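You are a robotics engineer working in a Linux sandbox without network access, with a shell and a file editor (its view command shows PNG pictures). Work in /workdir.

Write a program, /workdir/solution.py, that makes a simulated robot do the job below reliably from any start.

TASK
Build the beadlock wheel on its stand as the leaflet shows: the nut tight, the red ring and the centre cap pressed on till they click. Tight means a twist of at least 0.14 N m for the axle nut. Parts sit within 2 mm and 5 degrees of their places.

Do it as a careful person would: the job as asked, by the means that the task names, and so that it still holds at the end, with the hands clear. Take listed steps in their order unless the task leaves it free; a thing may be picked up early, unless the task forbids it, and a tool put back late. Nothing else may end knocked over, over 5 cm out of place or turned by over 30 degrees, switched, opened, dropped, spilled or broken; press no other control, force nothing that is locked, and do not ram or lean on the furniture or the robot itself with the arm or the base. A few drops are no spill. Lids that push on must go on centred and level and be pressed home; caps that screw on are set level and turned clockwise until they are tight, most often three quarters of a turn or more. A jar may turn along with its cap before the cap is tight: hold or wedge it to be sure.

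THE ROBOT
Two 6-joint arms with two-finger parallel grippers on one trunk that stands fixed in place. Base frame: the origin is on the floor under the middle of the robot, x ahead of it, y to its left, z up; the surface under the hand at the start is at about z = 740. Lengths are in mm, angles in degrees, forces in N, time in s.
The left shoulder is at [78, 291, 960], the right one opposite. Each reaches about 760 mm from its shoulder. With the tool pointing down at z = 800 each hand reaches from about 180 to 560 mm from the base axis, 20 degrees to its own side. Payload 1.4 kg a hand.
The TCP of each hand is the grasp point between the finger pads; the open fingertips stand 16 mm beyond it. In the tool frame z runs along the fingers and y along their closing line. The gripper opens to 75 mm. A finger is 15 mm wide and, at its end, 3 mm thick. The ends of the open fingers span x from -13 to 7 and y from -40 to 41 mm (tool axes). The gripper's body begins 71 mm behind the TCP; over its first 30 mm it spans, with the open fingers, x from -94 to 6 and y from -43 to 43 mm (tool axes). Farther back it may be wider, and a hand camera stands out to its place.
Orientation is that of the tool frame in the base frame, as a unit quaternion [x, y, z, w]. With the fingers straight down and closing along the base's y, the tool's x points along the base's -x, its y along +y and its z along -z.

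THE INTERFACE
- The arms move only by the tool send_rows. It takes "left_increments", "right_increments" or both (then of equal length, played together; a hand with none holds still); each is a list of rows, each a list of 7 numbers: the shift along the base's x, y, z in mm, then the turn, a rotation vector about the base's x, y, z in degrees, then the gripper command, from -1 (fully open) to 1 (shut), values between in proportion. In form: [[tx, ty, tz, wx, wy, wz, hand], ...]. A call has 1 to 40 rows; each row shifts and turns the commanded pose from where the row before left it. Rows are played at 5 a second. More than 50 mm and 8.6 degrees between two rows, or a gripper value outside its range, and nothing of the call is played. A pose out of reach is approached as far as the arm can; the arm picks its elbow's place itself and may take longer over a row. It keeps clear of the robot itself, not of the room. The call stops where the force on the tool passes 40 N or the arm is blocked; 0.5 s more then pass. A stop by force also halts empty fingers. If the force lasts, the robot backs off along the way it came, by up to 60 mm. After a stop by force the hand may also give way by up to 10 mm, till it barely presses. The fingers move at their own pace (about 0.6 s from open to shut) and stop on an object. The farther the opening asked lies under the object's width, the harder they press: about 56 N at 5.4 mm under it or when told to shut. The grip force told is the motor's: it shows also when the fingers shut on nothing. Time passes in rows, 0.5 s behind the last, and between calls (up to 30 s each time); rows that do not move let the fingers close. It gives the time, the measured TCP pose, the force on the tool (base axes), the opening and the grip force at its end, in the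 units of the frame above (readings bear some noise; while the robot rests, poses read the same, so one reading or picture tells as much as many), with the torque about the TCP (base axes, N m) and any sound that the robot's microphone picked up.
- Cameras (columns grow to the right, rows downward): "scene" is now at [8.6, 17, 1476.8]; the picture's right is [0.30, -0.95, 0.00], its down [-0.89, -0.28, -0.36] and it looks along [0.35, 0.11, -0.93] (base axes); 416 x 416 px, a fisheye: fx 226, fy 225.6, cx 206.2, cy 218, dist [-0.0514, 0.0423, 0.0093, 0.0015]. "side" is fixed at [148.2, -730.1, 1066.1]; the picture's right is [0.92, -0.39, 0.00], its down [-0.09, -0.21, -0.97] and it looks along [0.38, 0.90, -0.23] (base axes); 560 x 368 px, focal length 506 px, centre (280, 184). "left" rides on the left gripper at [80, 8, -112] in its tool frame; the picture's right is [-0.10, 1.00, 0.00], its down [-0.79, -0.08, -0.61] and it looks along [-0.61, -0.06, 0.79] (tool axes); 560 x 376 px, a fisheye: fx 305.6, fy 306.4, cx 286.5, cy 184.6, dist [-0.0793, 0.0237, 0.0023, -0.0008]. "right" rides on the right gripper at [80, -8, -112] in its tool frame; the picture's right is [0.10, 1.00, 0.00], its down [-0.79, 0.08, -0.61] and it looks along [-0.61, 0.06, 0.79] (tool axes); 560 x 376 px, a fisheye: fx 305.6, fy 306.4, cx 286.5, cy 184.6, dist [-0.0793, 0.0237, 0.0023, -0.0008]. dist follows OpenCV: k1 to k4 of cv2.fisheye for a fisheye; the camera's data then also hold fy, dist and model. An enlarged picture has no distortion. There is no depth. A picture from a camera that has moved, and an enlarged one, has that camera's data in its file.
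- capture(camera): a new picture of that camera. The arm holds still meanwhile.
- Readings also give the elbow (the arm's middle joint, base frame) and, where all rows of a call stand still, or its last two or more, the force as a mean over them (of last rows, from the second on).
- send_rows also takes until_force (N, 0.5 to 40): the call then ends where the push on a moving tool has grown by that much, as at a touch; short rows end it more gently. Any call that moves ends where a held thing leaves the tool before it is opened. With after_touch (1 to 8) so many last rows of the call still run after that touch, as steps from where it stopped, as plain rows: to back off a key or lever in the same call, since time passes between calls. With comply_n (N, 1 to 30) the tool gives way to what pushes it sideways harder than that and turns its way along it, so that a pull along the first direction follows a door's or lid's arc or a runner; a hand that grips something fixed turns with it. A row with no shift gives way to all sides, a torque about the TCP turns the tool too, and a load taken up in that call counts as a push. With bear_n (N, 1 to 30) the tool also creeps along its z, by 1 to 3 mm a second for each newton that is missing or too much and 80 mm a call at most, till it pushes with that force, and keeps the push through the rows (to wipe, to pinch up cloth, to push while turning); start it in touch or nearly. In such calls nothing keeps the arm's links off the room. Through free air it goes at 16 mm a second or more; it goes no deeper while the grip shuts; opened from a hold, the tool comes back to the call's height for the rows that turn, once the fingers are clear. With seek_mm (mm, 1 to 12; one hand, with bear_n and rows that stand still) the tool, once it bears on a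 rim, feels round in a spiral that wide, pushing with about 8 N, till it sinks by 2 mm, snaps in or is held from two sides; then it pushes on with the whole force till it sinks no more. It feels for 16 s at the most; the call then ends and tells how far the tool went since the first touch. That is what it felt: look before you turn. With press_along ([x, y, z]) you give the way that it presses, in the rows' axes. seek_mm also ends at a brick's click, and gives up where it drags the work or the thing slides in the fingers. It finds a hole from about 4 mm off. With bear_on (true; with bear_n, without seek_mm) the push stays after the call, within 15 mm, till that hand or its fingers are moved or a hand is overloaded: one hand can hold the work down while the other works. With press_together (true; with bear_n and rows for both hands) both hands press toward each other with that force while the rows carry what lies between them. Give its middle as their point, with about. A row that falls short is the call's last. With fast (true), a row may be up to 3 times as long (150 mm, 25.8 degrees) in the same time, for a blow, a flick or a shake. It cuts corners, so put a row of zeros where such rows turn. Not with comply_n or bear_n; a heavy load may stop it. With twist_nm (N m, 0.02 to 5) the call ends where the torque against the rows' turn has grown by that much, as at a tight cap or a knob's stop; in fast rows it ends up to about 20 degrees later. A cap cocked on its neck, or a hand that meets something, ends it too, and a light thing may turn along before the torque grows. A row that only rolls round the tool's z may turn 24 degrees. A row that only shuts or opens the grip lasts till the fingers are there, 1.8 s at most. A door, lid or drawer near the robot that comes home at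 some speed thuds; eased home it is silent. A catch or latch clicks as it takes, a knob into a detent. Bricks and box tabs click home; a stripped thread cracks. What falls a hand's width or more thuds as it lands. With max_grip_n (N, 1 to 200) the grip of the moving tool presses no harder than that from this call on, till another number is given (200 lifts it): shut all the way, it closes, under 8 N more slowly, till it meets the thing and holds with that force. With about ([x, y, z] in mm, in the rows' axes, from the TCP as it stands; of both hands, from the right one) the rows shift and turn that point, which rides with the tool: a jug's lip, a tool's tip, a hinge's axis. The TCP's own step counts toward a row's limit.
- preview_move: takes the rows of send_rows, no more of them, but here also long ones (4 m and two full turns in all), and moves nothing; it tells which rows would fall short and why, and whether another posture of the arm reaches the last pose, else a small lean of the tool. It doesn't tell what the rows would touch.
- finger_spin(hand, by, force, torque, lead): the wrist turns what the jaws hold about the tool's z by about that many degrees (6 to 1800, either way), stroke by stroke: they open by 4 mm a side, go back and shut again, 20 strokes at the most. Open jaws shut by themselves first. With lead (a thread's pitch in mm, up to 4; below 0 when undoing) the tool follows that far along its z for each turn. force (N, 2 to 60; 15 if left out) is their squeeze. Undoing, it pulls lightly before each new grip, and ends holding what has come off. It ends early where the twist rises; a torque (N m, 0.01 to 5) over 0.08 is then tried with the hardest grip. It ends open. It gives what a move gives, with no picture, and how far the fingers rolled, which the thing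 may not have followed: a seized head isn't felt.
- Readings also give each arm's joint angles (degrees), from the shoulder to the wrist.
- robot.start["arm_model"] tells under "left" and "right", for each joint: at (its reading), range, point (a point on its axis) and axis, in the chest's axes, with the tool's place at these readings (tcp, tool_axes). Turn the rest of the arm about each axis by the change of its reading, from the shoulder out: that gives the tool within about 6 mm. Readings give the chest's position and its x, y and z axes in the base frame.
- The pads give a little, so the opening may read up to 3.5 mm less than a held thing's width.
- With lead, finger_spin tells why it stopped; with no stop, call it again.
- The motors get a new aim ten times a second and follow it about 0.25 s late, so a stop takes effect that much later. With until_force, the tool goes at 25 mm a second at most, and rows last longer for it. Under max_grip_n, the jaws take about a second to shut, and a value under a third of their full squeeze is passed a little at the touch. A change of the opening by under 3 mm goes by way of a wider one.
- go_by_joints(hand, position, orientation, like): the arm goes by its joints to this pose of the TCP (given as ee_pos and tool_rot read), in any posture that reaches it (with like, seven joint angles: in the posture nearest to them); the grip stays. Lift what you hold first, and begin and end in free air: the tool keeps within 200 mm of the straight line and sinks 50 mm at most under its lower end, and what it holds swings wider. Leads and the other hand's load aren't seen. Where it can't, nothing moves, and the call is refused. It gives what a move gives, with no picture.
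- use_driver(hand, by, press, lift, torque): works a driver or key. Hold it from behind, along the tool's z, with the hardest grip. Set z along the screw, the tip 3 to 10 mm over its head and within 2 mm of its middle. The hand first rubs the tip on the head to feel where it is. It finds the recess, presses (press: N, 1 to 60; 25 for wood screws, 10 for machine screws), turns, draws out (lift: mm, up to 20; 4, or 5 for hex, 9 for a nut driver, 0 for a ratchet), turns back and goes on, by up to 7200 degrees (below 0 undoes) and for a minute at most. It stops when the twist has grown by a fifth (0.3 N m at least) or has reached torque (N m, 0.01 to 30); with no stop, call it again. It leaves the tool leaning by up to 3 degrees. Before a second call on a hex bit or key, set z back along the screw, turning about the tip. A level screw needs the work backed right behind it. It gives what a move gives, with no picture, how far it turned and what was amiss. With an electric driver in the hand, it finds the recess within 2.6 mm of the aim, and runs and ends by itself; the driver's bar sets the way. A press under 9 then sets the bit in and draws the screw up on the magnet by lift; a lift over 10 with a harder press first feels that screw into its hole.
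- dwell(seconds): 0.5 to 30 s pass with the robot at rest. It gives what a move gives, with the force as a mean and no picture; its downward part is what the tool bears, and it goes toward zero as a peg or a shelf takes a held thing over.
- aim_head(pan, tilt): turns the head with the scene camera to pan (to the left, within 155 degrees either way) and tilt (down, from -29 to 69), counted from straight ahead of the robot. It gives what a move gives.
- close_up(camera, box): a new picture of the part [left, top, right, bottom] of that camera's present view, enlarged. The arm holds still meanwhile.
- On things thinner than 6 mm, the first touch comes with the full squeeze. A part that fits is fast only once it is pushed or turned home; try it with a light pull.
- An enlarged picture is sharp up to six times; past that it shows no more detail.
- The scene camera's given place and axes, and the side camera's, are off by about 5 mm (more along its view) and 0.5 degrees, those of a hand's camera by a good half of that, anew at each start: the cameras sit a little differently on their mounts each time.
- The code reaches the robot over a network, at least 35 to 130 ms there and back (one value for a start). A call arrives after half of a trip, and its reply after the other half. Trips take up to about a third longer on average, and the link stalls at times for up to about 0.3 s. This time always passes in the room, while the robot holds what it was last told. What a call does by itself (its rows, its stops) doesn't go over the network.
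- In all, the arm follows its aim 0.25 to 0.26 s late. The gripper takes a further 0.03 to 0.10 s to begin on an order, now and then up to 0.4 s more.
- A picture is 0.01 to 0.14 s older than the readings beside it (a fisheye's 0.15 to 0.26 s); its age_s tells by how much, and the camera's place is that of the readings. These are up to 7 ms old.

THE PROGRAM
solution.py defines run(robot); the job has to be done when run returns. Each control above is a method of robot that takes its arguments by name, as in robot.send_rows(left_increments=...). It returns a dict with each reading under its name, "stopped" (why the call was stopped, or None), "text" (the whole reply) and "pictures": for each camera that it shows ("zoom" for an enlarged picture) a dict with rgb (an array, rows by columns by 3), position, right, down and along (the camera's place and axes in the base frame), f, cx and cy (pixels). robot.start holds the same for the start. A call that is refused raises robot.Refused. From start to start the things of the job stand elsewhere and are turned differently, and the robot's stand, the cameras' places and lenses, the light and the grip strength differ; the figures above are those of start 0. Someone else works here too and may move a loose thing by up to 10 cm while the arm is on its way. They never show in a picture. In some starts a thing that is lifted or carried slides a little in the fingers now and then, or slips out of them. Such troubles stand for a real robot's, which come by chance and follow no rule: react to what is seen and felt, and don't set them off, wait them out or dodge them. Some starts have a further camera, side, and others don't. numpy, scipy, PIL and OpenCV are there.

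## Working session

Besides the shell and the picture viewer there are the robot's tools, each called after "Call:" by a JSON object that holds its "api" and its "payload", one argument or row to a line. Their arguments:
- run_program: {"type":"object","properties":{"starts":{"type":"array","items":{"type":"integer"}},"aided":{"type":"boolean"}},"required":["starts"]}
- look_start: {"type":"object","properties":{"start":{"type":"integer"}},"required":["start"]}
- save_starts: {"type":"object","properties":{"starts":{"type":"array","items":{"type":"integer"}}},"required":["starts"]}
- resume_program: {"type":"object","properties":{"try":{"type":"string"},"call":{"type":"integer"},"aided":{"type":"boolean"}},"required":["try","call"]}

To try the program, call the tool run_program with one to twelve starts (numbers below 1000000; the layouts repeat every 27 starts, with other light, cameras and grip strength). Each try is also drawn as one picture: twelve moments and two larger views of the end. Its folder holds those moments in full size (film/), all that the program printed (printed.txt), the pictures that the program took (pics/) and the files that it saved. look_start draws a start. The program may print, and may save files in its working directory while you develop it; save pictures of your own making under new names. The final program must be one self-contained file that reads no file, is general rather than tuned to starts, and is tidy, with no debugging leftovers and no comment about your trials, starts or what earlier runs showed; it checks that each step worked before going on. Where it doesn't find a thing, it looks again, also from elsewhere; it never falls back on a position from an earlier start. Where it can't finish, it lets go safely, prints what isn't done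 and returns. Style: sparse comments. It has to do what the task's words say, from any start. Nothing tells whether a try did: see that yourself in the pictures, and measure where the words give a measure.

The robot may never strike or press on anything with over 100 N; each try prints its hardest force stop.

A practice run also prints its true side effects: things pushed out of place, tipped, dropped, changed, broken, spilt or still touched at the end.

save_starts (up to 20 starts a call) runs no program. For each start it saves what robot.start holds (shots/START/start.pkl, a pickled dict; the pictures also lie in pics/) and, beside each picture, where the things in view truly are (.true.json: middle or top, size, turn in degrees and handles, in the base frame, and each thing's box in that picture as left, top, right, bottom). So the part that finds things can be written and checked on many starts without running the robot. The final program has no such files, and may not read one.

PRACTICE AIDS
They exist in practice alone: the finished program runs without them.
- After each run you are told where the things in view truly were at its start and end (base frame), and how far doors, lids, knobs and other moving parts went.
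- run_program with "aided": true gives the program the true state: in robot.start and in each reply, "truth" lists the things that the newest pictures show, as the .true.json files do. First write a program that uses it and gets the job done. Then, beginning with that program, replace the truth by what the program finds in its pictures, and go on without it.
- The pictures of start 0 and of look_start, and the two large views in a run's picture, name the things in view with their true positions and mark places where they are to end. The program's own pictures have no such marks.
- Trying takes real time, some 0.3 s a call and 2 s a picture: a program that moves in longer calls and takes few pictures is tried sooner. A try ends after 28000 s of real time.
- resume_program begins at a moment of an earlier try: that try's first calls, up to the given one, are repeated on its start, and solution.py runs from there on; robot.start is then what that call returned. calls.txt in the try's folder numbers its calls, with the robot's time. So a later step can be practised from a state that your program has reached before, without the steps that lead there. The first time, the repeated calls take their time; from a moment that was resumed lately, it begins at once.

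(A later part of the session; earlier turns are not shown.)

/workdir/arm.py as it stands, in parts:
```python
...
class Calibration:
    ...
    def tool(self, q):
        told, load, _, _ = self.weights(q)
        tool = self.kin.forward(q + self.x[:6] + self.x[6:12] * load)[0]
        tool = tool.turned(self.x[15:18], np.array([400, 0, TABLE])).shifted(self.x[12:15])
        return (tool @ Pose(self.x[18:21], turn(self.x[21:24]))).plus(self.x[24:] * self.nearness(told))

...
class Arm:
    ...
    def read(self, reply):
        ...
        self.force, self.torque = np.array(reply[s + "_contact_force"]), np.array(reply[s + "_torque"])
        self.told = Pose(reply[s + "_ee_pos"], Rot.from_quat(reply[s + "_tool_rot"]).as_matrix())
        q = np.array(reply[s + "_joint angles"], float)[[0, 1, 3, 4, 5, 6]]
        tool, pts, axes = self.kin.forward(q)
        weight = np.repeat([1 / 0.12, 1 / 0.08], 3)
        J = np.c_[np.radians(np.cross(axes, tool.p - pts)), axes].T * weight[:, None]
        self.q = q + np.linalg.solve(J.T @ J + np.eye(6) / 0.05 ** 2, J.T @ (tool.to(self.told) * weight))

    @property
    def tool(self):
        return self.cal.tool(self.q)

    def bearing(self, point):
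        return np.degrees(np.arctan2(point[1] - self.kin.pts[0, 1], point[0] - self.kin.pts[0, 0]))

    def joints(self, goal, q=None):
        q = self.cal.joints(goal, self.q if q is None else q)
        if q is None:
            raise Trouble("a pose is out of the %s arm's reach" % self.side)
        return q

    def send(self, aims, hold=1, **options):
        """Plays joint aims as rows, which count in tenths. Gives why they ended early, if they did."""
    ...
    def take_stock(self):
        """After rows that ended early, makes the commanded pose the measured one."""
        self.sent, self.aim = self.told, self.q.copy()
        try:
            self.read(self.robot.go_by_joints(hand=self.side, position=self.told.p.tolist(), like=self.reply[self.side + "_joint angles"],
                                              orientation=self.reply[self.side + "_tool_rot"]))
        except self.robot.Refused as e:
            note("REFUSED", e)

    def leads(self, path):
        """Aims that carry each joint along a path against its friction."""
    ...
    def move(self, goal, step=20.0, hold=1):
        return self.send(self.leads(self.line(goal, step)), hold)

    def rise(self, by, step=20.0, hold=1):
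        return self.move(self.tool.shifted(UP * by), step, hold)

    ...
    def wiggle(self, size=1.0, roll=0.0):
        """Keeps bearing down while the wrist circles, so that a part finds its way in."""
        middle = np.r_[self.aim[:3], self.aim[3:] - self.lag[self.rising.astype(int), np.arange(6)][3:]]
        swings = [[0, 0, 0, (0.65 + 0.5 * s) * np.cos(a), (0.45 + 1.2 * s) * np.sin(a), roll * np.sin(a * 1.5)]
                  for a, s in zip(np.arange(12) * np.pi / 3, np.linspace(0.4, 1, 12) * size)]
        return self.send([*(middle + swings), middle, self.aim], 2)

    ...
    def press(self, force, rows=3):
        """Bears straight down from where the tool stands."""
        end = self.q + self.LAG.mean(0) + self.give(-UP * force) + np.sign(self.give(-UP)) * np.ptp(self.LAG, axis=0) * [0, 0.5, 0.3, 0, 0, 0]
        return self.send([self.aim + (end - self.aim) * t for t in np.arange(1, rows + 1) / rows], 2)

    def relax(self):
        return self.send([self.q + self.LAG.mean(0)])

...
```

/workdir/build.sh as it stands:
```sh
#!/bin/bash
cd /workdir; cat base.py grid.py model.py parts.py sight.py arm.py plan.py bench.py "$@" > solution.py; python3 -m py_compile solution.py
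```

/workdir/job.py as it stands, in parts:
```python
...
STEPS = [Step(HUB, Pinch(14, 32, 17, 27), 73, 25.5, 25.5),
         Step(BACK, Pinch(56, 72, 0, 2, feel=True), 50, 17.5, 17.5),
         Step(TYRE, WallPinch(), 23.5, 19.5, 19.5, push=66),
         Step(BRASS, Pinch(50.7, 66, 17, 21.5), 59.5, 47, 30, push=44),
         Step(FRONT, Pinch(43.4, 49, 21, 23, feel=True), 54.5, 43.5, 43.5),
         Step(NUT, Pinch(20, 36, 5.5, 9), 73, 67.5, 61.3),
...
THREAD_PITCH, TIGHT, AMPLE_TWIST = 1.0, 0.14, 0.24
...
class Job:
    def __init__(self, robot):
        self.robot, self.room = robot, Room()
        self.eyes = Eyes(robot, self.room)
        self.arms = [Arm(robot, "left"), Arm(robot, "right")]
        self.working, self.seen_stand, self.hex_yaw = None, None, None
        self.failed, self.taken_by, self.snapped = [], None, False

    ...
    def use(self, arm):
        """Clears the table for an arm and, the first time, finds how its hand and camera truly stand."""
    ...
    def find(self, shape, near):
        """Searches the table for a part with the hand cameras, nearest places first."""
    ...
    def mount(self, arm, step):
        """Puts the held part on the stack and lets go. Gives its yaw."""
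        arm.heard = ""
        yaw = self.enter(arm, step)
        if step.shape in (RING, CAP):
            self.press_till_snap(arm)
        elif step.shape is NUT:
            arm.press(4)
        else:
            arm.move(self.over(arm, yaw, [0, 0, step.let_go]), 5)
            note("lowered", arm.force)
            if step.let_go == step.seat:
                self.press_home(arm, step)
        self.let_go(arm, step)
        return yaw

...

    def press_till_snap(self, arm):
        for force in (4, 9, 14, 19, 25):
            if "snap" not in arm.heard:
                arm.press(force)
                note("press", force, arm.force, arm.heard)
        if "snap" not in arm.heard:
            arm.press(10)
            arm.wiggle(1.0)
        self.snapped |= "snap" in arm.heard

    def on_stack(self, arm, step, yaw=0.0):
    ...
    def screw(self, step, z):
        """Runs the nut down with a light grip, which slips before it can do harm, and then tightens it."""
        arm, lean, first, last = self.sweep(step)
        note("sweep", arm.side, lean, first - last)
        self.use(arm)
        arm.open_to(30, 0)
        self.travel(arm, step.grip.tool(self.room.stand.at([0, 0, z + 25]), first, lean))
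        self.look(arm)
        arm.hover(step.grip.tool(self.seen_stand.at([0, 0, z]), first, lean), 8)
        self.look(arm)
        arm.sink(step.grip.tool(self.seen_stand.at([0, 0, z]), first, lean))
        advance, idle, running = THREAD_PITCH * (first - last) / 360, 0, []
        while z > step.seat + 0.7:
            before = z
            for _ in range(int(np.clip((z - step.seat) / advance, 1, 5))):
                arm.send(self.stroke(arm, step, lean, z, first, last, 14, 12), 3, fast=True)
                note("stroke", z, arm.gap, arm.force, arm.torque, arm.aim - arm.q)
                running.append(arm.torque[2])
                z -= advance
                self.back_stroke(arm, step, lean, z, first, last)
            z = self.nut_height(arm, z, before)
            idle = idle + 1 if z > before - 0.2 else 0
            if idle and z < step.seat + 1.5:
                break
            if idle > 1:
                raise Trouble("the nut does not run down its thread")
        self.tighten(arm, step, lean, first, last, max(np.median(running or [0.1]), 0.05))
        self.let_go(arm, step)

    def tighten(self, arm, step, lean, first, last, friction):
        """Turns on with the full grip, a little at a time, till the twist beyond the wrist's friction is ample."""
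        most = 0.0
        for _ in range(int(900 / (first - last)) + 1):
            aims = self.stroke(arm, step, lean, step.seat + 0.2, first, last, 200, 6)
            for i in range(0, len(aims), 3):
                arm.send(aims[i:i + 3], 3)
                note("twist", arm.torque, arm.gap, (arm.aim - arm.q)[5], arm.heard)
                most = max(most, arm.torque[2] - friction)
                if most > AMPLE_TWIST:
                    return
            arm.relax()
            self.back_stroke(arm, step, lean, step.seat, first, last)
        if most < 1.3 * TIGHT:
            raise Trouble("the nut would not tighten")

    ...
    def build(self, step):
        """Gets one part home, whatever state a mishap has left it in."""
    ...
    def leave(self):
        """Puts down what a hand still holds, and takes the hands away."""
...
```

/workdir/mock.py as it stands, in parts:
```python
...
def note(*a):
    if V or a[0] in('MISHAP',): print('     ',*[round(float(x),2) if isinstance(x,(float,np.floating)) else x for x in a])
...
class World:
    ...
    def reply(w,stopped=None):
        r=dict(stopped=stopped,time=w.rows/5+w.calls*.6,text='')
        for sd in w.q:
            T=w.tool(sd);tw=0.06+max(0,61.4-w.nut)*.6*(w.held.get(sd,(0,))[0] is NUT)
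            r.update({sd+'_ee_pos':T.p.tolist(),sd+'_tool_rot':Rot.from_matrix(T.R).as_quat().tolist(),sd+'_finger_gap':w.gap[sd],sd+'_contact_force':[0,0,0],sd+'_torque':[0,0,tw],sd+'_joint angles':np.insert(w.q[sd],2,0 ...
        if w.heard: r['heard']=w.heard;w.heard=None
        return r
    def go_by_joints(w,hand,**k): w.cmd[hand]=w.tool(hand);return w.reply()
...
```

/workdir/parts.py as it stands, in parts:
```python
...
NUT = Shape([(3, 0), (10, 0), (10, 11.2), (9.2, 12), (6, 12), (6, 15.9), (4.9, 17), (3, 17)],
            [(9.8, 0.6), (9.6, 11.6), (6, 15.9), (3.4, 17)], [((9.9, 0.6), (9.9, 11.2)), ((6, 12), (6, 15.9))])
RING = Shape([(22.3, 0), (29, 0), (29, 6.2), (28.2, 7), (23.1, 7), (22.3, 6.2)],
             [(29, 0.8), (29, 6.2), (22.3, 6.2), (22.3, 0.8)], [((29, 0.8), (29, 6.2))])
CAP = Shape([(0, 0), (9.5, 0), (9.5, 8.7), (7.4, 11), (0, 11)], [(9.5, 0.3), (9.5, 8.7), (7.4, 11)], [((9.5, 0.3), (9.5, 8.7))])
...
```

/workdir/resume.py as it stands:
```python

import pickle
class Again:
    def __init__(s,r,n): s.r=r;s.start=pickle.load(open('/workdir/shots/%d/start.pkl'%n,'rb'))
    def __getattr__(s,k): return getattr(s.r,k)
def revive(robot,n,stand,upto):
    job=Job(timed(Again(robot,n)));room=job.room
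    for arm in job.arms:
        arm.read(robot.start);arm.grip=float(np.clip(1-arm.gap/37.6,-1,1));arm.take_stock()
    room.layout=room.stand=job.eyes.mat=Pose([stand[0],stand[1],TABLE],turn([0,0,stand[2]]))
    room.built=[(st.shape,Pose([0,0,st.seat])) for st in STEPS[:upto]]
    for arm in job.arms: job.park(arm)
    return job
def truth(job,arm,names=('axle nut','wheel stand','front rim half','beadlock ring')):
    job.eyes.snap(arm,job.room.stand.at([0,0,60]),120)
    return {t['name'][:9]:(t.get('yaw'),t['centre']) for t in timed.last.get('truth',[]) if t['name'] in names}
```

```bash
cd /workdir; for r in runs/034* runs/035*; do echo "== $r"; sed -n '/===== red ring/,$p' $r/log.txt | grep -h "^press\|HEARD\|^ try\|=====\|^placed" | cut -c1-90 | tr '\n' ';' | cut -c1-900; echo; done
```

```text
== runs/034_start35
===== red ring 0.0 ('sim 796 real 1543 cpu 184', {'send_rows': (298, 1048), 'aim_head': (1;HEARD snap;placed [-0.11 -0.15 64.41] -0.12 0.38 0.64;===== cap 0.0 ('sim 843 real 1670 cpu 196', {'send_rows': (318, 1123), 'aim_head': (1, 1),; try [ 0.14  1.04 73.44] 5.19 [1.9 0.5 5.5] ;press 4 [-0.6 -1.   7.5] ;HEARD snap;press 9 [-1.6 -0.4 12.8] snap;placed [ 0.12 -0.12 73.25] 0.08 2.25 0.51;===== ('sim 1109 real 2082 cpu 251', {'send_rows': (434, 1374), 'aim_head': (1, 1), 'captu;

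== runs/034_start44
===== red ring 0.0 ('sim 605 real 1137 cpu 160', {'send_rows': (228, 718), 'aim_head': (1,; try [ 1.02  0.07 64.91] 0.92 [1.5 1.3 4. ] ;HEARD snap;press 4 [0.3 0.6 5.6] snap;placed [ 0.22  0.15 64.61] 0.03 0.29 0.73;===== cap 0.0 ('sim 657 real 1275 cpu 175', {'send_rows': (249, 801), 'aim_head': (1, 1), ; try [-0.24 -0.61 73.81] 0.2 [1.3 0.5 3.8] ;press 4 [ 0.6 -0.3  6.6] ;press 9 [-1.8 -0.8 10.5] ;press 14 [-1.2  0.5 16.3] ;HEARD snap;press 18 [-0.3  1.7 19.2] snap;placed [ 0.45 -0.09 72.24] -0.14 0.85 0.58;===== ('sim 728 real 1449 cpu 196', {'send_rows': (277, 914), 'aim_head': (1, 1), 'capture;

== runs/034_start47
===== red ring 0.0 ('sim 611 real 1186 cpu 148', {'send_rows': (221, 777), 'aim_head': (1,;HEARD snap;placed [-0.12  0.21 64.04] 0.0 0.1 0.82;===== cap 0.0 ('sim 661 real 1312 cpu 161', {'send_rows': (241, 848), 'aim_head': (1, 1), ; try [-0.43  0.02 74.17] 0.52 [-0.5  1.5  4.5] ;press 4 [-0.5  1.7  6.3] ;HEARD snap;press 9 [-1.4  1.4 11.7] snap;placed [ 0.02 -0.03 73.16] 0.06 0.36 0.58;===== ('sim 776 real 1550 cpu 188', {'send_rows': (283, 1001), 'aim_head': (1, 1), 'captur;

== runs/035_start54
===== red ring 0.0 ('sim 660 real 1742 cpu 138', {'send_rows': (267, 1053), 'aim_head': (1; try [ 1.04  1.07 68.12] 0.57 [ 1.2 -2.4  2.9] ;press 4 [-1.   2.2  7.1] ;press 9 [-1.5  0.3 13. ] ;press 14 [-1.3  1.6 20. ] ;press 19 [-4.2  3.4 24.1] ;press 25 [ 0.6 -0.2  1.9] ;placed [ 0.38 -0.18 64.45] 0.04 0.26 0.69;press 4 [-1.4  0.7  8. ] ;press 9 [ 0.   0.6 12.5] ;press 14 [-3.4  2.4 17.8] ;press 19 [-3.8  1.7 24.6] ;press 25 [-4.4  2.9 29.3] ;placed [ 0.11 -0.09 64.11] 0.03 0.49 0.69;press 4 [-0.5  1.7  7.3] ;press 9 [ 0.5  0.5 12.9] ;press 14 [-2.9  1.8 17.4] ;press 19 [-3.3  2.5 24.6] ;press 25 [-3.9  2.6 29.2] ;placed [ 0.04 -0.02 64.07] 0.04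 0.4 0.69;press 4 [-1.1  1.8  8.6] ;press 9 [-1.3  0.4 12.8] ;press 14 [-3.4  1.5 17.1] ;press 19 [-4.3  1.7 25.1] ;press 25 [-0.4  0.   2.7] ;placed [-0.03 -0.06 64.19] 0.04 0.36 0.69;press 4 [-1.2  0.1  7.3] ;press 9 [-0.2  1.3 12.6] ;press 14 [

== runs/035_start59
===== red ring 0.0 ('sim 736 real 1883 cpu 147', {'send_rows': (289, 1132), 'aim_head': (1; try [-0.01 -0.58 66.1 ] 1.26 [0.5 1.  4.5] ;HEARD snap;placed [ 0.09 -0.1  63.75] 0.07 0.44 0.75;===== cap 0.0 ('sim 785 real 2008 cpu 160', {'send_rows': (309, 1199), 'aim_head': (1, 3),; try [-0.56  0.16 74.12] 0.39 [ 1.9 -0.9  6.7] ;press 4 [-1.3  0.8  8.1] ;HEARD snap;press 9 [-3.5  1.2 12.3] snap;placed [-0.13  0.16 73.63] -0.03 1.36 0.6;===== ('sim 932 real 2275 cpu 206', {'send_rows': (357, 1354), 'aim_head': (1, 3), 'captur;

== runs/035_start63
===== red ring 0.0 ('sim 674 real 1805 cpu 144', {'send_rows': (269, 1074), 'aim_head': (1; try [-0.42 -0.72 65.4 ] 0.45 [0.4 1.7 3.5] ;HEARD snap;press 4 [0.2 0.3 6.2] snap;placed [ 0.3  -0.04 64.29] 0.03 0.28 0.83;===== cap 0.0 ('sim 716 real 1906 cpu 157', {'send_rows': (288, 1128), 'aim_head': (1, 4),; try [-0.31  0.25 74.45] 0.19 [-1.4  0.7  2.9] ;press 4 [ 1.7 -0.7  6.1] ;HEARD snap;press 9 [-2.2  1.3 10.8] snap;placed [-0.06  0.25 73.83] 0.03 1.06 0.63;===== ('sim 773 real 2032 cpu 171', {'send_rows': (312, 1201), 'aim_head': (1, 4), 'captur;

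== runs/035_start64
===== red ring 0.0 ('sim 650 real 1771 cpu 153', {'send_rows': (230, 977), 'aim_head': (1,; try [ 0.91 -0.52 64.88] 1.83 [-0.5 -0.2  2.9] ;HEARD snap;press 4 [ 0.3 -0.2  5.9] snap;placed [ 0.37 -0.19 64.42] 0.02 0.26 0.72;===== cap 0.0 ('sim 701 real 1888 cpu 169', {'send_rows': (251, 1037), 'aim_head': (1, 3),; try [-0.41 -0.15 75.01] 0.49 [-0.1  1.7  4.3] ;press 4 [0.5 0.3 6.3] ;HEARD snap;press 9 [ 0.6  0.  12.1] snap;placed [ 0.06  0.2  73.23] 0.11 1.2 0.61;===== ('sim 819 real 2118 cpu 196', {'send_rows': (297, 1159), 'aim_head': (1, 3), 'captur;

== runs/035_start66
===== red ring 0.0 ('sim 724 real 1921 cpu 154', {'send_rows': (288, 1192), 'aim_head': (1; try [ 0.68 -0.44 65.52] 1.45 [-0.7 -0.2  3.8] ;HEARD snap;press 4 [-2.7  1.3  5.8] snap;placed [ 0.22 -0.13 63.97] 0.02 0.13 0.8;===== cap 0.0 ('sim 766 real 2017 cpu 166', {'send_rows': (307, 1244), 'aim_head': (1, 2),; try [-0.52  0.   74.44] 0.65 [0.3 0.2 2.4] ;press 4 [-1.8 -1.1  6.1] ;HEARD snap;press 9 [-1.7 -1.  12.4] snap;placed [-0.1   0.09 73.5 ] -0.03 0.8 0.59;===== ('sim 824 real 2129 cpu 178', {'send_rows': (331, 1318), 'aim_head': (1, 2), 'captur;

== runs/035_start69
===== red ring 0.0 ('sim 584 real 1553 cpu 133', {'send_rows': (222, 916), 'aim_head': (1,; try [-2.4   1.02 68.77] 0.26 [-1.  -0.6  7.1] ; try [ 0.26 -0.73 65.37] 0.42 [ 0.5 -0.4  4.2] ;HEARD snap;press 4 [-0.4  0.5  7.4] snap;placed [ 0.24  0.11 64.15] -0.0 0.16 0.82;===== cap 0.0 ('sim 733 real 1863 cpu 183', {'send_rows': (270, 1083), 'aim_head': (1, 3),; try [-0.05 -0.23 73.75] 0.14 [ 0.4 -0.6  3.1] ;press 4 [-2.2  2.2  5.8] ;HEARD snap;press 9 [ 0.2 -0.1 12.3] snap;placed [ 0.08  0.08 73.33] -0.17 1.43 0.7;===== ('sim 799 real 1987 cpu 198', {'send_rows': (296, 1157), 'aim_head': (1, 3), 'captur;

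== runs/035_start72
===== red ring 0.0 ('sim 659 real 1818 cpu 126', {'send_rows': (293, 1185), 'aim_head': (1;HEARD snap;placed [ 0.41  0.17 64.27] -0.01 0.07 0.79;===== cap 0.0 ('sim 698 real 1902 cpu 136', {'send_rows': (311, 1229), 'aim_head': (1, 3),; try [-0.3   0.22 74.27] 0.17 [0.5 0.  2.8] ;press 4 [-1.8  1.4  6.5] ;HEARD snap;press 9 [-0.5  0.6 11.3] snap;placed [ 0.1  -0.17 73.27] 0.08 0.37 0.64;===== ('sim 759 real 2036 cpu 152', {'send_rows': (336, 1309), 'aim_head': (1, 3), 'captur;

== runs/035_start76
===== red ring 0.0 ('sim 632 real 1602 cpu 140', {'send_rows': (236, 925), 'aim_head': (1,;HEARD snap;placed [-0.24  0.22 64.26] -0.01 0.14 0.81;===== cap 0.0 ('sim 676 real 1693 cpu 152', {'send_rows': (254, 970), 'aim_head': (1, 3), ; try [ 0.04  0.21 73.64] 0.17 [-1.5 -0.7  2.8] ;press 4 [-0.6 -0.8  6.5] ;press 9 [ 0.2  0.1 10.5] ;HEARD snap;press 14 [-0.7 -1.1 16. ] snap;placed [ 0.06  0.4  73.71] 0.19 0.61 0.63;===== ('sim 794 real 1927 cpu 183', {'send_rows': (300, 1086), 'aim_head': (1, 3), 'captur;

== runs/035_start77
===== red ring 0.0 ('sim 703 real 1838 cpu 156', {'send_rows': (272, 1105), 'aim_head': (1; try [-0.49  0.02 65.95] 1.76 [-1.6 -0.9  4.1] ;HEARD snap;press 4 [ 0.4 -0.2  7.5] snap;placed [-0.26  0.08 64.5 ] -0.0 0.09 0.7;===== cap 0.0 ('sim 757 real 1969 cpu 172', {'send_rows': (294, 1175), 'aim_head': (1, 3),; try [ 0.29 -0.31 74.48] 0.28 [-0.7 -0.8  4.9] ;press 4 [1.6 0.1 9. ] ;HEARD snap;press 9 [-1.7 -1.2 12.9] snap;placed [ 0.43 -0.07 73.36] 0.55 2.05 0.59;===== ('sim 813 real 2088 cpu 185', {'send_rows': (318, 1244), 'aim_head': (1, 3), 'captur;

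== runs/035_start78
===== red ring 0.0 ('sim 589 real 1608 cpu 132', {'send_rows': (224, 911), 'aim_head': (1,; try [-0.12 -0.47 65.21] 0.82 [-0.3  0.4  4. ] ;HEARD snap;press 4 [ 0.7 -1.3  6.9] snap;placed [-0.21 -0.4  64.48] 0.03 0.11 0.7;===== cap 0.0 ('sim 691 real 1801 cpu 159', {'send_rows': (264, 1020), 'aim_head': (1, 3),; try [-0.48  0.28 74.09] 0.22 [ 1.4 -1.   6. ] ;press 4 [-0.3 -0.2  6.3] ;HEARD snap;press 9 [ 0.3  0.8 11.9] snap;placed [ 0.17  0.14 73.17] -0.06 0.89 0.6;===== ('sim 742 real 1909 cpu 170', {'send_rows': (287, 1082), 'aim_head': (1, 3), 'captur;

== runs/035_start79
===== red ring 0.0 ('sim 679 real 1815 cpu 163', {'send_rows': (259, 1029), 'aim_head': (1; try [ 0.13 -0.22 65.54] 0.56 [-1.8 -1.2  3.3] ;HEARD snap;press 4 [-0.9 -0.7  6.7] snap;placed [-0.03  0.14 63.92] -0.01 0.08 0.76;===== cap 0.0 ('sim 727 real 1932 cpu 178', {'send_rows': (280, 1094), 'aim_head': (1, 3),; try [ 0.75 -1.78 77.03] 0.49 [-0.9  0.3  2.6] ;press 4 [1.2 0.7 5.4] ;press 9 [-1.9 -1.4  9.1] ;HEARD snap;press 14 [-0.4 -0.4 15.9] snap;placed [ 0.27  0.17 72.86] 0.02 0.25 0.62;===== ('sim 791 real 2084 cpu 195', {'send_rows': (306, 1190), 'aim_head': (1, 3), 'captur;

== runs/035_start80
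===== red ring 0.0 ('sim 648 real 1727 cpu 156', {'send_rows': (248, 1029), 'aim_head': (1;HEARD snap;placed [-0.34 -0.03 63.91] 0.12 0.36 0.7;===== cap 0.0 ('sim 697 real 1833 cpu 171', {'send_rows': (269, 1079), 'aim_head': (1, 3),; try [-0.71  0.06 74.13] 0.07 [ 1.8 -1.6  6. ] ;press 4 [0.7 0.4 6.8] ;HEARD snap;press 9 [-0.8  0.8 11.5] snap;placed [-0.09  0.1  73.5 ] -0.01 1.72 0.55;===== ('sim 765 real 1969 cpu 188', {'send_rows': (296, 1160), 'aim_head': (1, 3), 'captur;
```

```bash
cd /workdir; cp job.py job_035.txt; python3 - <<'EOF'
import re
s=open('job.py').read()
def rep(a,b,cnt=1):
    global s
    assert s.count(a)>=1,a
    s=s.replace(a,b) if cnt==0 else s.replace(a,b,cnt)
rep('''    def press_till_snap(self, arm):
        for force in (4, 9, 14, 19, 25):
            if "snap" not in arm.heard:
                arm.press(force)
                note("press", force, arm.force, arm.heard)
        if "snap" not in arm.heard:
            arm.press(10)
            arm.wiggle(1.0)
        self.snapped |= "snap" in arm.heard
''','''    def clicks(self, arm, forces):
        for force in forces:
            if "snap" not in arm.heard:
                arm.press(force)
                note("press", force, arm.force, arm.heard)
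        return "snap" in arm.heard

    def holds(self, arm):
        """Tries the gripped part with a light pull."""
        arm.relax()
        start = arm.tool
        for _ in range(4):
            arm.rise(3, hold=2)
            note("pull", arm.tool.p[2] - start.p[2], arm.force)
            if arm.tool.p[2] > start.p[2] + 4:
                arm.move(start, 3)
                return False
        return True

    def click_home(self, arm):
        """Presses the gripped part on. A click can go unheard, so a pull settles the doubt."""
        for forces in ((4, 9, 14, 19), (10, 17, 23)):
            if self.clicks(arm, forces) or self.holds(arm):
                return True
            arm.press(5)
            arm.wiggle()
        return "snap" in arm.heard
''')
rep('''            self.press_till_snap(arm)
        elif step.shape is NUT:''','''            self.fast = self.click_home(arm)
        elif step.shape is NUT:''')
rep('''        if step.shape in (RING, CAP):
            self.press_till_snap(arm)
        else:
            arm.press(6)''','''        if step.shape in (RING, CAP):
            self.pushes += 1
            self.fast |= self.clicks(arm, (4, 9, 14, 19, 23)) or self.pushes > 1
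        else:
            arm.press(6)''')
rep('self.failed, self.taken_by, self.snapped = [], None, False','self.failed, self.taken_by, self.fast, self.pushes = [], None, False, 0',0)
rep('self.snapped','self.fast',0)
rep('''                running.append(arm.torque[2])''','''                running.append(arm.twist)''')
rep('''max(np.median(running or [0.1]), 0.05))''','''max(np.median(running or [0.13]), 0.08))''')
rep('''            for i in range(0, len(aims), 3):
                arm.send(aims[i:i + 3], 3)
                note("twist", arm.torque, arm.gap, (arm.aim - arm.q)[5], arm.heard)
                most = max(most, arm.torque[2] - friction)
''','''            while aims:
                count = 3 if most < TIGHT else 2
                arm.send(aims[:count], 3)
                aims, most = aims[count:], max(most, arm.twist - friction)
                note("twist", arm.torque, arm.gap, (arm.aim - arm.q)[5], arm.heard, arm.twist - friction)
''')
open('job.py','w').write(s)
s=open('arm.py').read()
rep('''    def bearing(self, point):''','''    @property
    def twist(self):
        """The torque against a clockwise turn, from the reading and from how far the last joint trails its aim."""
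        return (self.torque[2] + self.STIFFNESS[5] * np.radians(abs(self.aim - self.q)[5])) / 2

    def bearing(self, point):''')
rep('''        try:
            self.read(self.robot.go_by_joints(hand=self.side, position=self.told.p.tolist(), like=self.reply[self.side + "_joint angles"],
                                              orientation=self.reply[self.side + "_tool_rot"]))
        except self.robot.Refused as e:
            note("REFUSED", e)
''','''        place, axes, angles = (self.reply[self.side + key] for key in ("_ee_pos", "_tool_rot", "_joint angles"))
        with contextlib.suppress(self.robot.Refused):
            self.read(self.robot.go_by_joints(hand=self.side, position=place, orientation=axes, like=angles))
''')
open('arm.py','w').write(s)
EOF
grep -n "STIFFNESS" *.py | grep -v "^e[0-9]\|^t[0-9]\|solution"; python3 - <<'EOF'
import pickle
s=pickle.load(open('/workdir/shots/1/start.pkl','rb'))
print({k:type(v) for k,v in s.items()})
EOF
grep -h "STOPPED" runs/034*/log.txt runs/035*/log.txt | cut -c1-150 | sort | uniq -c | sort -rn | head -20
```

```text
arm.py:90:    STIFFNESS = np.array([80, 80, 80, 40, 10, 10])
arm.py:123:        return (self.torque[2] + self.STIFFNESS[5] * np.radians(abs(self.aim - self.q)[5])) / 2
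arm.py:179:        return np.degrees((np.cross(axes, tool.p - pts) @ force / 1000 + axes @ torque) / self.STIFFNESS)
mock.py:13:Arm.LAG=Arm.LAG*0;Arm.STIFFNESS=Arm.STIFFNESS*300
{'stopped': <class 'NoneType'>, 'text': <class 'str'>, 'time': <class 'float'>, 'left_ee_pos': <class 'list'>, 'left_tool_rot': <class 'list'>, 'left_contact_force': <class 'list'>, 'left_torque': <class 'list'>, 'left_finger_gap': <class 'float'>, 'left_gripper_force': <class 'float'>, 'left_joint angles': <class 'list'>, 'left_elbow': <class 'list'>, 'right_ee_pos': <class 'list'>, 'right_tool_rot': <class 'list'>, 'right_contact_force': <class 'list'>, 'right_torque': <class 'list'>, 'right_finger_gap': <class 'float'>, 'right_gripper_force': <class 'float'>, 'right_joint angles': <class 'list'>, 'right_elbow': <class 'list'>, 'chest position': <class 'list'>, 'chest axes': <class 'list'>, 'head pan, tilt': <class 'list'>, 'pictures': <class 'dict'>, 'arm_model': <class 'dict'>}
     28 STOPPED left hand out of reach, approached as far as the arm can
     15 STOPPED right hand out of reach, approached as far as the arm can
      2 STOPPED stopped in row 5 (left hand): the arm was blocked; the commanded pose is now the measured one
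      1 STOPPED stopped in row 8 (left hand): the arm was blocked; the commanded pose is now the measured one
      1 STOPPED stopped in row 5 (left hand): the arm was blocked (hand on something outside); the commanded pose is now the measured one
      1 STOPPED stopped in row 13 (left hand): the held thing left the tool; the commanded pose is now the measured one
```

```bash
cd /workdir; grep -c "STOPPED" runs/034*/log.txt runs/035*/log.txt; grep -h -B6 -A6 "left the tool" runs/034*/log.txt runs/035*/log.txt | cut -c1-200; grep -h -B3 -A2 "out of reach" runs/035_start77/log.txt runs/035_start66/log.txt | cut -c1-200 | head -50; grep -h "MISHAP" runs/034*/log.txt runs/035*/log.txt
```

```text
runs/034_start35/log.txt:15
runs/034_start44/log.txt:0
runs/034_start47/log.txt:0
runs/035_start54/log.txt:2
runs/035_start59/log.txt:25
runs/035_start63/log.txt:0
runs/035_start64/log.txt:2
runs/035_start66/log.txt:4
runs/035_start69/log.txt:0
runs/035_start72/log.txt:0
runs/035_start76/log.txt:0
runs/035_start77/log.txt:0
runs/035_start78/log.txt:0
runs/035_start79/log.txt:0
runs/035_start80/log.txt:0
   fix [ 0.59 -0.17 -0.3  -0.03 -0.16 -0.04] 2 [0.17 0.23 0.2 ]
   still [-0.3  -0.03 -0.16  0.   -0.    0.  ] 0.45 [-0.49 -0.18 -0.14 -0.   -0.01 -0.46] 0.46
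   stand [-0.3  -0.03 -0.16  0.   -0.    0.  ] 0.45 True
  nut [ 1.05 -0.23 62.37] 0.42
stroke 62.37 19.3 [-7.4  2.9  2. ] [0.06 0.   0.12] [-0.3   2.09 -0.56  2.02 -0.17 -0.78]
STOPPED left hand out of reach, approached as far as the arm can
STOPPED stopped in row 13 (left hand): the held thing left the tool; the commanded pose is now the measured one
stroke 62.03 0.0 [1.  0.5 0.5] [0.05 0.01 0.02] [-0.1   0.02 -0.   -0.01  0.   -0.  ]
stroke 61.7 18.8 [-7.5  3.1  1.3] [ 0.03 -0.02  0.11] [-0.35  2.54 -1.47  2.85 -0.24 -0.9 ]
STOPPED left hand out of reach, approached as far as the arm can
   fix [-1.09  0.25 -0.1   0.09  0.29  0.08] 8 [0.16 0.2  0.19]
   still [-0.17 -0.22 -0.15  0.   -0.    0.01] 0.45 [-0.97 -0.87  0.22 -0.01  0.02 -0.17] 0.49
   stand [-0.17 -0.22 -0.15  0.   -0.    0.01] 0.45 True
stroke 62.57 19.1 [-7.   3.4  2.3] [0.03 0.05 0.15] [-0.06  2.44 -0.6   1.18 -0.72 -1.14]
stroke 62.24 18.8 [-5.4  1.4  1.9] [0.04 0.   0.13] [-0.22  2.44 -0.89  1.99 -0.51 -1.32]
stroke 61.91 18.0 [-5.2  1.4  2. ] [ 0.04 -0.02  0.08] [-0.39  1.97  0.03  1.6   0.19 -0.83]
STOPPED left hand out of reach, approached as far as the arm can
   fix [ 0.59 -0.17 -0.3  -0.03 -0.16 -0.04] 2 [0.17 0.23 0.2 ]
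   still [-0.3  -0.03 -0.16  0.   -0.    0.  ] 0.45 [-0.49 -0.18 -0.14 -0.   -0.01 -0.46] 0.46
   stand [-0.3  -0.03 -0.16  0.   -0.    0.  ] 0.45 True
  nut [ 1.05 -0.23 62.37] 0.42
stroke 62.37 19.3 [-7.4  2.9  2. ] [0.06 0.   0.12] [-0.3   2.09 -0.56  2.02 -0.17 -0.78]
STOPPED left hand out of reach, approached as far as the arm can
STOPPED stopped in row 13 (left hand): the held thing left the tool; the commanded pose is now the measured one
stroke 62.03 0.0 [1.  0.5 0.5] [0.05 0.01 0.02] [-0.1   0.02 -0.   -0.01  0.   -0.  ]
stroke 61.7 18.8 [-7.5  3.1  1.3] [ 0.03 -0.02  0.11] [-0.35  2.54 -1.47  2.85 -0.24 -0.9 ]
STOPPED left hand out of reach, approached as far as the arm can
   fix [-1.09  0.25 -0.1   0.09  0.29  0.08] 8 [0.16 0.2  0.19]
   still [-0.17 -0.22 -0.15  0.   -0.    0.01] 0.45 [-0.97 -0.87  0.22 -0.01  0.02 -0.17] 0.49
MISHAP Trouble("a pose is out of the right arm's reach")
MISHAP Trouble("a pose is out of the right arm's reach")
MISHAP Trouble("a pose is out of the right arm's reach")
MISHAP Trouble("a pose is out of the right arm's reach")
MISHAP Trouble('the nut is not seen on the axle')
```

```bash
cd /workdir; for r in 035_start66 035_start59 034_start35 035_start72; do echo == $r; grep -h "^sweep\|^stroke\|STOPPED\|^  nut" runs/$r/log.txt | cut -c1-120 | sed 's/hand out of reach.*/oor/' | head -24; done; for r in runs/034* runs/035*; do echo -n "$r "; grep -h "^sweep" $r/log.txt | tr '\n' ' '; grep -h "^survey" $r/log.txt | head -1; done
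```

```text
== 035_start66
sweep left 30 120.0
stroke 66.95 19.1 [-7.4  3.9  0.4] [0.07 0.07 0.09] [ 0.15  2.14 -0.98  1.31 -0.7  -0.81]
stroke 66.61 19.0 [-7.4  3.2  2.9] [ 0.02 -0.01  0.06] [-0.19  2.59 -0.97  1.33 -1.2  -1.11]
stroke 66.28 19.1 [-6.9  3.6  2.9] [0.06 0.03 0.09] [-0.04  2.53 -0.5   0.78 -0.88 -0.98]
stroke 65.95 19.1 [-8.3  5.2  2.6] [ 0.03 -0.01  0.08] [-0.09  2.53 -0.55  0.92 -0.83 -0.99]
stroke 65.61 18.7 [-7.5  4.5  2.2] [0.01 0.01 0.08] [-0.06  2.55 -0.89  1.26 -0.71 -0.9 ]
  nut [ 0.19 -0.01 65.84] 0.45
stroke 65.84 18.6 [-7.7  4.   2.2] [ 0.03 -0.02  0.11] [-0.01  2.46 -0.31  0.42 -0.92 -0.76]
stroke 65.51 19.2 [-4.8  2.9  3.2] [0.07 0.01 0.11] [ 0.02  2.53 -0.57  0.76 -0.67 -0.88]
stroke 65.18 19.1 [-3.7  3.4  2.6] [0.06 0.04 0.09] [-0.08  2.11  0.09  0.38 -0.92 -1.07]
stroke 64.84 19.3 [-7.4  4.1  3.6] [ 0.06 -0.06  0.08] [-0.06  2.52 -0.55  0.92 -0.81 -0.98]
stroke 64.51 18.9 [-5.9  3.7  2.7] [0.06 0.01 0.09] [-0.06  2.1   0.16  0.33 -0.82 -0.88]
  nut [ 1.16 -0.59 64.9 ] 0.49
stroke 64.9 19.0 [-6.   2.6  2.8] [ 0.04 -0.02  0.08] [ 0.1   2.56 -0.77  1.06 -0.72 -0.91]
stroke 64.56 19.0 [-7.4  3.3  1.7] [0.04 0.03 0.07] [ 0.02  2.46 -0.66  1.15 -0.74 -0.94]
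stroke 64.23 19.1 [-7.3  3.8  2.7] [ 0.01 -0.01  0.07] [ 0.11  2.66 -0.94  1.07 -0.64 -1.01]
stroke 63.9 18.7 [-4.3  2.5  2.6] [ 0.06 -0.01  0.11] [-0.08  2.4  -0.34  0.73 -1.03 -1.07]
stroke 63.56 19.0 [-7.3  3.4  2.5] [0.01 0.05 0.08] [ 0.02  2.63 -0.8   1.06 -0.85 -0.84]
  nut [ 0.39 -0.35 63.24] 0.43
stroke 63.24 18.8 [-7.4  4.7  3.4] [0.05 0.01 0.06] [ 0.    2.27 -0.16  0.58 -0.83 -0.9 ]
stroke 62.91 19.0 [-7.5  4.7  2.6] [ 0.08 -0.01  0.09] [ 0.02  2.64 -1.    1.38 -0.73 -1.02]
stroke 62.57 19.1 [-7.   3.4  2.3] [0.03 0.05 0.15] [-0.06  2.44 -0.6   1.18 -0.72 -1.14]
stroke 62.24 18.8 [-5.4  1.4  1.9] [0.04 0.   0.13] [-0.22  2.44 -0.89  1.99 -0.51 -1.32]
stroke 61.91 18.0 [-5.2  1.4  2. ] [ 0.04 -0.02  0.08] [-0.39  1.97  0.03  1.6   0.19 -0.83]
== 035_start59
sweep left 30 100.0
stroke 65.44 18.9 [-6.8  4.2  2.3] [0.06 0.06 0.06] [ 0.08  2.23 -0.17  1.06 -0.57 -0.9 ]
STOPPED left oor
stroke 65.16 18.8 [-8.   4.1  2. ] [-0.02  0.02  0.04] [-0.09  2.27 -0.26  1.38 -0.63 -0.73]
STOPPED left oor
stroke 64.89 18.8 [-8.   3.1  2.8] [0.03 0.   0.06] [ 0.06  2.36 -0.08  0.67 -0.76 -0.71]
STOPPED left oor
stroke 64.61 18.9 [-7.1  4.1  2.9] [0.06 0.05 0.07] [-0.05  2.92 -1.36  1.99 -0.92 -1.02]
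STOPPED left oor
stroke 64.33 18.8 [-8.1  4.1  2.6] [ 0.   -0.01  0.07] [-0.02  2.4  -0.22  1.14 -0.84 -1.12]
STOPPED left oor
  nut [ 0.19  0.2  66.52] 0.48
stroke 66.52 18.7 [-8.2  3.1  2.8] [0.04 0.05 0.1 ] [ 0.05  2.39 -0.24  0.99 -0.92 -0.9 ]
STOPPED left oor
stroke 66.24 18.7 [-1.8  1.7  1.8] [0.03 0.04 0.05] [-0.04  2.1   0.12  0.97 -0.92 -0.81]
STOPPED left oor
stroke 65.96 19.1 [-3.7  2.1  3.2] [ 0.04 -0.04  0.08] [ 0.04  2.09  0.25  0.71 -0.81 -0.91]
STOPPED left oor
stroke 65.69 19.1 [-6.5  1.8  3.3] [0.04 0.   0.08] [ 0.05  2.68 -1.02  1.82 -0.81 -1.18]
STOPPED left oor
stroke 65.41 19.0 [-7.3  3.1  1.3] [0.01 0.   0.1 ] [ 0.07  3.01 -1.7   2.19 -0.72 -0.72]
STOPPED left oor
  nut [-0.29  0.23 64.48] 0.46
stroke 64.48 18.7 [-7.1  3.7  3.2] [0.05 0.02 0.1 ] [-0.06  2.82 -1.17  1.76 -0.98 -0.97]
== 034_start35
sweep right 20 120.0
stroke 66.88 19.0 [-7.1 -3.2  1.8] [0.03 0.06 0.05] [ 0.31  1.87 -0.13  0.99  0.73  0.73]
stroke 66.55 19.2 [-4.7 -3.2  3. ] [ 0.01 -0.02  0.05] [ 0.38  2.24 -0.2   1.12  0.42  0.74]
STOPPED right oor
stroke 66.21 19.1 [-5.9 -4.1  2.6] [0.03 0.04 0.04] [ 0.36  2.17 -0.08  0.91  0.42  0.63]
STOPPED right oor
stroke 65.88 19.1 [-6.9 -3.2  2.3] [0.02 0.09 0.06] [ 0.39  2.28 -1.1   1.98  0.61  0.74]
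STOPPED right oor
stroke 65.55 19.1 [-7.2 -4.8  0.7] [0.02 0.01 0.07] [ 0.37  2.16 -1.07  1.99  0.51  0.66]
STOPPED right oor
  nut [ 0.34  0.52 65.48] 0.45
stroke 65.48 19.1 [-7.  -4.3  1.6] [ 0.06 -0.06  0.1 ] [ 0.25  2.12 -0.84  1.66  0.77  0.6 ]
stroke 65.15 19.2 [-7.1 -3.9  3. ] [0.06 0.07 0.11] [ 0.15  2.43 -0.52  1.15  0.48  0.69]
STOPPED right oor
stroke 64.81 19.1 [-6.8 -3.7  1.1] [-0.05  0.08  0.05] [ 0.16  2.57 -1.56  2.19  0.67  0.97]
STOPPED right oor
stroke 64.48 18.9 [-5.3 -1.9  3.1] [0.07 0.03 0.07] [ 0.15  2.5  -0.6   1.21  0.6   0.66]
STOPPED right oor
stroke 64.15 18.9 [-7.8 -4.1  2.5] [0.03 0.04 0.08] [0.25 2.14 0.01 0.75 0.8  0.89]
STOPPED right oor
  nut [-0.09  0.07 64.13] 0.43
stroke 64.13 19.0 [-4.2 -2.2  2.6] [0.02 0.02 0.05] [ 0.13  2.21 -0.09  0.71  0.69  0.64]
stroke 63.79 18.8 [-3.7 -2.2  2.9] [ 0.03 -0.01  0.08] [ 0.25  2.77 -1.22  1.69  0.89  0.95]
STOPPED right oor
== 035_start72
sweep left 30 90.0
stroke 66.72 19.1 [-8.4  2.8  2.6] [-0.02 -0.04  0.06] [-0.06  2.38 -0.31  0.78 -0.94 -0.63]
stroke 66.47 18.6 [-7.7  2.9  3.3] [-0.01  0.    0.08] [ 0.02  2.5  -0.53  0.98 -0.78 -0.71]
stroke 66.22 19.0 [-8.3  2.9  2.2] [0.01 0.03 0.07] [-0.02  2.63 -0.8   1.12 -0.96 -0.81]
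stroke 65.97 19.2 [-8.7  3.8  2.7] [0.05 0.01 0.08] [ 0.01  2.64 -0.82  1.13 -0.98 -1.11]
stroke 65.72 18.8 [-5.3  3.3  3.9] [0.   0.01 0.06] [-0.07  2.59 -0.63  1.18 -0.95 -1.03]
  nut [ 1.06 -0.35 66.95] 0.43
stroke 66.95 18.8 [-8.2  3.8  2.4] [-0.02  0.02  0.1 ] [ 0.05  2.78 -1.56  2.01 -0.84 -0.83]
stroke 66.7 19.0 [-8.2  3.5  2.9] [ 0.   -0.01  0.07] [-0.07  2.75 -0.95  1.34 -1.13 -1.23]
stroke 66.45 19.0 [-7.5  4.8  2. ] [ 0.   -0.02  0.08] [-0.03  2.47 -0.47  1.13 -0.84 -0.89]
stroke 66.2 19.3 [-7.9  4.   2.9] [ 0.04 -0.02  0.11] [-0.13  2.85 -1.24  1.72 -1.25 -1.  ]
stroke 65.95 18.8 [-8.   3.1  2.9] [ 0.04 -0.01  0.08] [-0.02  2.8  -1.12  1.41 -0.91 -0.82]
  nut [ 1.08 -0.46 65.46] 0.45
stroke 65.46 19.0 [-7.8  3.2  3.2] [ 0.02 -0.01  0.12] [ 0.07  2.48 -0.3   0.71 -0.73 -0.95]
stroke 65.21 19.0 [-8.8  4.1  2.4] [ 0.01 -0.06  0.08] [-0.03  2.79 -0.89  1.24 -1.02 -1.14]
stroke 64.96 19.0 [-7.3  2.7  2.5] [ 0.01 -0.04  0.05] [ 0.05  2.58 -0.67  1.09 -0.83 -0.86]
stroke 64.71 19.1 [-8.2  4.4  3.1] [-0.01 -0.03  0.07] [-0.02  2.98 -1.43  1.76 -0.99 -1.1 ]
stroke 64.46 19.0 [-8.2  3.6  3.7] [-0.01  0.01  0.09] [-0.04  2.48 -0.32  0.78 -1.08 -1.21]
  nut [ 1.06 -0.48 64.39] 0.48
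stroke 64.39 18.8 [-7.   4.   3.1] [0.   0.01 0.06] [-0.02  2.8  -1.16  1.58 -0.91 -1.04]
stroke 64.14 19.0 [-8.1  3.5  3.7] [0.   0.01 0.09] [ 0.03  2.38 -0.22  0.75 -0.73 -0.91]
stroke 63.89 18.7 [-8.6  2.4  2.7] [ 0.03 -0.05  0.09] [-0.08  2.7  -0.89  1.31 -1.11 -1.01]
stroke 63.64 19.1 [-7.8  3.   2.7] [0.  0.  0.1] [-0.07  2.81 -1.15  1.56 -1.1  -1.11]
stroke 63.39 19.0 [-8.6  3.3  3. ] [ 0.04 -0.08  0.05] [-0.12  2.61 -0.75  1.28 -1.2  -0.81]
runs/034_start35 sweep right 20 120.0 survey -45.0 [ 555.22 -103.01  740.  ] -44.87 0.61
runs/034_start44 sweep left 10 200.0 survey 0.25 [372.5  414.88 740.  ] 0.22 0.55
runs/034_start47 sweep right 10 200.0 survey -45.25 [415.5  -29.07 740.  ] -45.73 0.54
runs/035_start54 sweep right 30 120.0 sweep right 30 120.0 survey -44.75 [513.27  10.48 740.  ] -44.5 0.61
runs/035_start59 sweep left 30 100.0 survey -45.0 [553.78  48.92 740.  ] -45.3 0.48
runs/035_start63 sweep left 20 140.0 survey -45.0 [478.51  35.91 740.  ] -46.23 0.51
runs/035_start64 sweep left 10 200.0 survey 0.25 [522.06 123.28 740.  ] 0.22 0.61
runs/035_start66 sweep left 30 120.0 survey -45.25 [525.32   1.08 740.  ] -45.46 0.55
runs/035_start69 sweep right 10 200.0 survey -44.75 [394.84 -34.27 740.  ] -44.51 0.63
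runs/035_start72 sweep left 30 90.0 survey -44.5 [534.52  35.11 740.  ] -44.85 0.66
runs/035_start76 sweep right 10 200.0 survey -45.0 [441.26 -63.34 740.  ] -45.02 0.59
runs/035_start77 sweep left 20 160.0 survey -45.25 [479.66  36.12 740.  ] -45.22 0.63
runs/035_start78 sweep left 10 200.0 survey 0.0 [465.67 165.15 740.  ] -0.4 0.62
runs/035_start79 sweep right 10 200.0 survey -45.0 [448.82 -76.19 740.  ] -44.98 0.64
runs/035_start80 sweep left 20 160.0 survey -45.0 [477.2  37.6 740. ] -44.93 0.63
```

```bash
cd /workdir; cat > e19.py <<'EOF'

def run(robot):
    job=revive(robot,54,(516,0,-45),7);room=job.room;step=STEPS[7]
    def deaf(self,arm,forces):
        deaf.n=getattr(deaf,'n',0)+1
        for force in ((3,) if deaf.n==1 else forces):
            arm.press(force);note('press',force,arm.force,arm.heard)
        arm.heard=''
        return False
    Job.clicks=deaf
    job.use(job.arms[1]);job.use(job.arms[0])
    job.find(CAP,room.stand.p)
    job.build(step);note('DONE',job.fast);job.leave()
EOF
./build.sh dev.py job.py resume.py e19.py; (python3 mock.py plain 3 & python3 mock.py stuck 4; wait) 2>&1 | tail -8
```

```text
The wheel is built.
3 8 nut 61.85 2 rows 1554 calls 239 pics 80 {} 31s
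The wheel is built.
4 8 nut 61.85 2 rows 2165 calls 347 pics 116 {} 46s
```

Call:
{"api": "resume_program", "payload": {
  "try": "035_start54",
  "call": 449
}}

```text
start 54: the program ran to its end; ended at 862 s after 75 calls; force stops 0; side effects: none; picture: runs/039_start54/film.png
truly, at the start (base frame, mm): hexagon hub middle [577.0, 215.0, 758.0], turned 100.0 degrees; back rim half middle [510.0, 150.0, 748.0], turned -101.0 degrees; brass weight ring middle [410.0, 81.0, 753.0], turned 33.0 degrees; crawler tyre middle [723.0, 42.0, 762.0], turned -104.0 degrees; front rim half middle [501.0, -196.0, 753.0], turned -152.0 degrees; axle nut middle [395.0, -25.0, 748.0], turned 106.0 degrees; beadlock ring middle [260.0, -74.0, 743.0], turned -88.0 degrees; centre cap middle [365.0, -95.0, 745.0], turned 129.0 degrees; printed bumper middle [237.0, -216.0, 749.0], turned -51.0 degrees; wheel stand middle [516.0, 0.0, 776.0], turned -135.0 degrees; brown mailer left inner wall middle [144.0, -283.0, 741.0], turned to -0.0 degrees (shut 90.0, open 0.0); brown mailer left wall top middle [122.0, -306.0, 741.0], turned to -0.0 degrees (shut 90.0, open 0.0); brown mailer left outer wall middle [99.0, -328.0, 741.0], turned to -0.0 degrees (shut 90.0, open 0.0); brown mailer left back ear middle [147.0, -392.0, 741.0], turned to 0.0 degrees (shut 90.0, open 0.0); wheel leaflet middle [684.0, -274.0, 873.0], turned -134.0 degrees; brown mailer left lid wing middle [198.0, -455.0, 741.0], turned to 0.0 degrees (shut 90.0, open 0.0)
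truly, at the end (base frame, mm): crawler tyre middle [516.0, -1.0, 781.0], turned 63.0 degrees; front rim half middle [516.0, -1.0, 796.0], turned -178.0 degrees; axle nut middle [516.0, 0.0, 810.0], turned 49.0 degrees; beadlock ring middle [516.0, -1.0, 808.0], turned -28.0 degrees; centre cap middle [516.0, 0.0, 819.0], turned 147.0 degrees; brown mailer left inner wall middle [144.0, -283.0, 741.0], turned to -0.0 degrees (shut 90.0, open 0.0); printed bumper middle [237.0, -216.0, 749.0], turned -51.0 degrees; brown mailer left lid wing middle [198.0, -455.0, 741.0], turned to 0.0 degrees (shut 90.0, open 0.0); brown mailer back wall middle [73.0, -469.0, 741.0], turned to -0.0 degrees (shut 90.0, open 0.0); brown mailer lid middle [128.0, -524.0, 741.0], turned to -0.0 degrees (shut 90.0, open 0.0); brown mailer middle [16.0, -412.0, 741.0], turned -135.0 degrees; brown mailer tuck flap middle [181.0, -577.0, 741.0], turned to -0.0 degrees (shut 90.0, open 0.0); brown mailer front wall middle [-41.0, -355.0, 741.0], turned to 0.0 degrees (shut 90.0, open 0.0); brown mailer right back ear middle [-4.0, -543.0, 741.0], turned to 0.0 degrees (shut 90.0, open 0.0); brown mailer right lid wing middle [59.0, -594.0, 741.0], turned to 0.0 degrees (shut 90.0, open 0.0); door lever middle [573.0, 519.0, 1021.0], turned to -0.0 degrees (shut 0.0, open 40.0)
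truly, parts that move: brown mailer left inner wall turns from 90 (shut) to 0 (open) degrees: -0 at the start, -0 to -0 on the way, -0 at the end; brown mailer left wall top turns from 90 (shut) to 0 (open) degrees: -0 at the start, -0 to -0 on the way, -0 at the end; brown mailer left outer wall turns from 90 (shut) to 0 (open) degrees: -0 at the start, -0 to -0 on the way, -0 at the end; brown mailer left back ear turns from 90 (shut) to 0 (open) degrees: 0 at the start, 0 to 0 on the way, 0 at the end; brown mailer left lid wing turns from 90 (shut) to 0 (open) degrees: 0 at the start, 0 to 0 on the way, 0 at the end; brown mailer back wall turns from 90 (shut) to 0 (open) degrees: -0 at the start, -0 to -0 on the way, -0 at the end; brown mailer lid turns from 90 (shut) to 0 (open) degrees: -0 at the start, -0 to -0 on the way, -0 at the end; brown mailer tuck flap turns from 90 (shut) to 0 (open) degrees: -0 at the start, -0 to -0 on the way, -0 at the end
```

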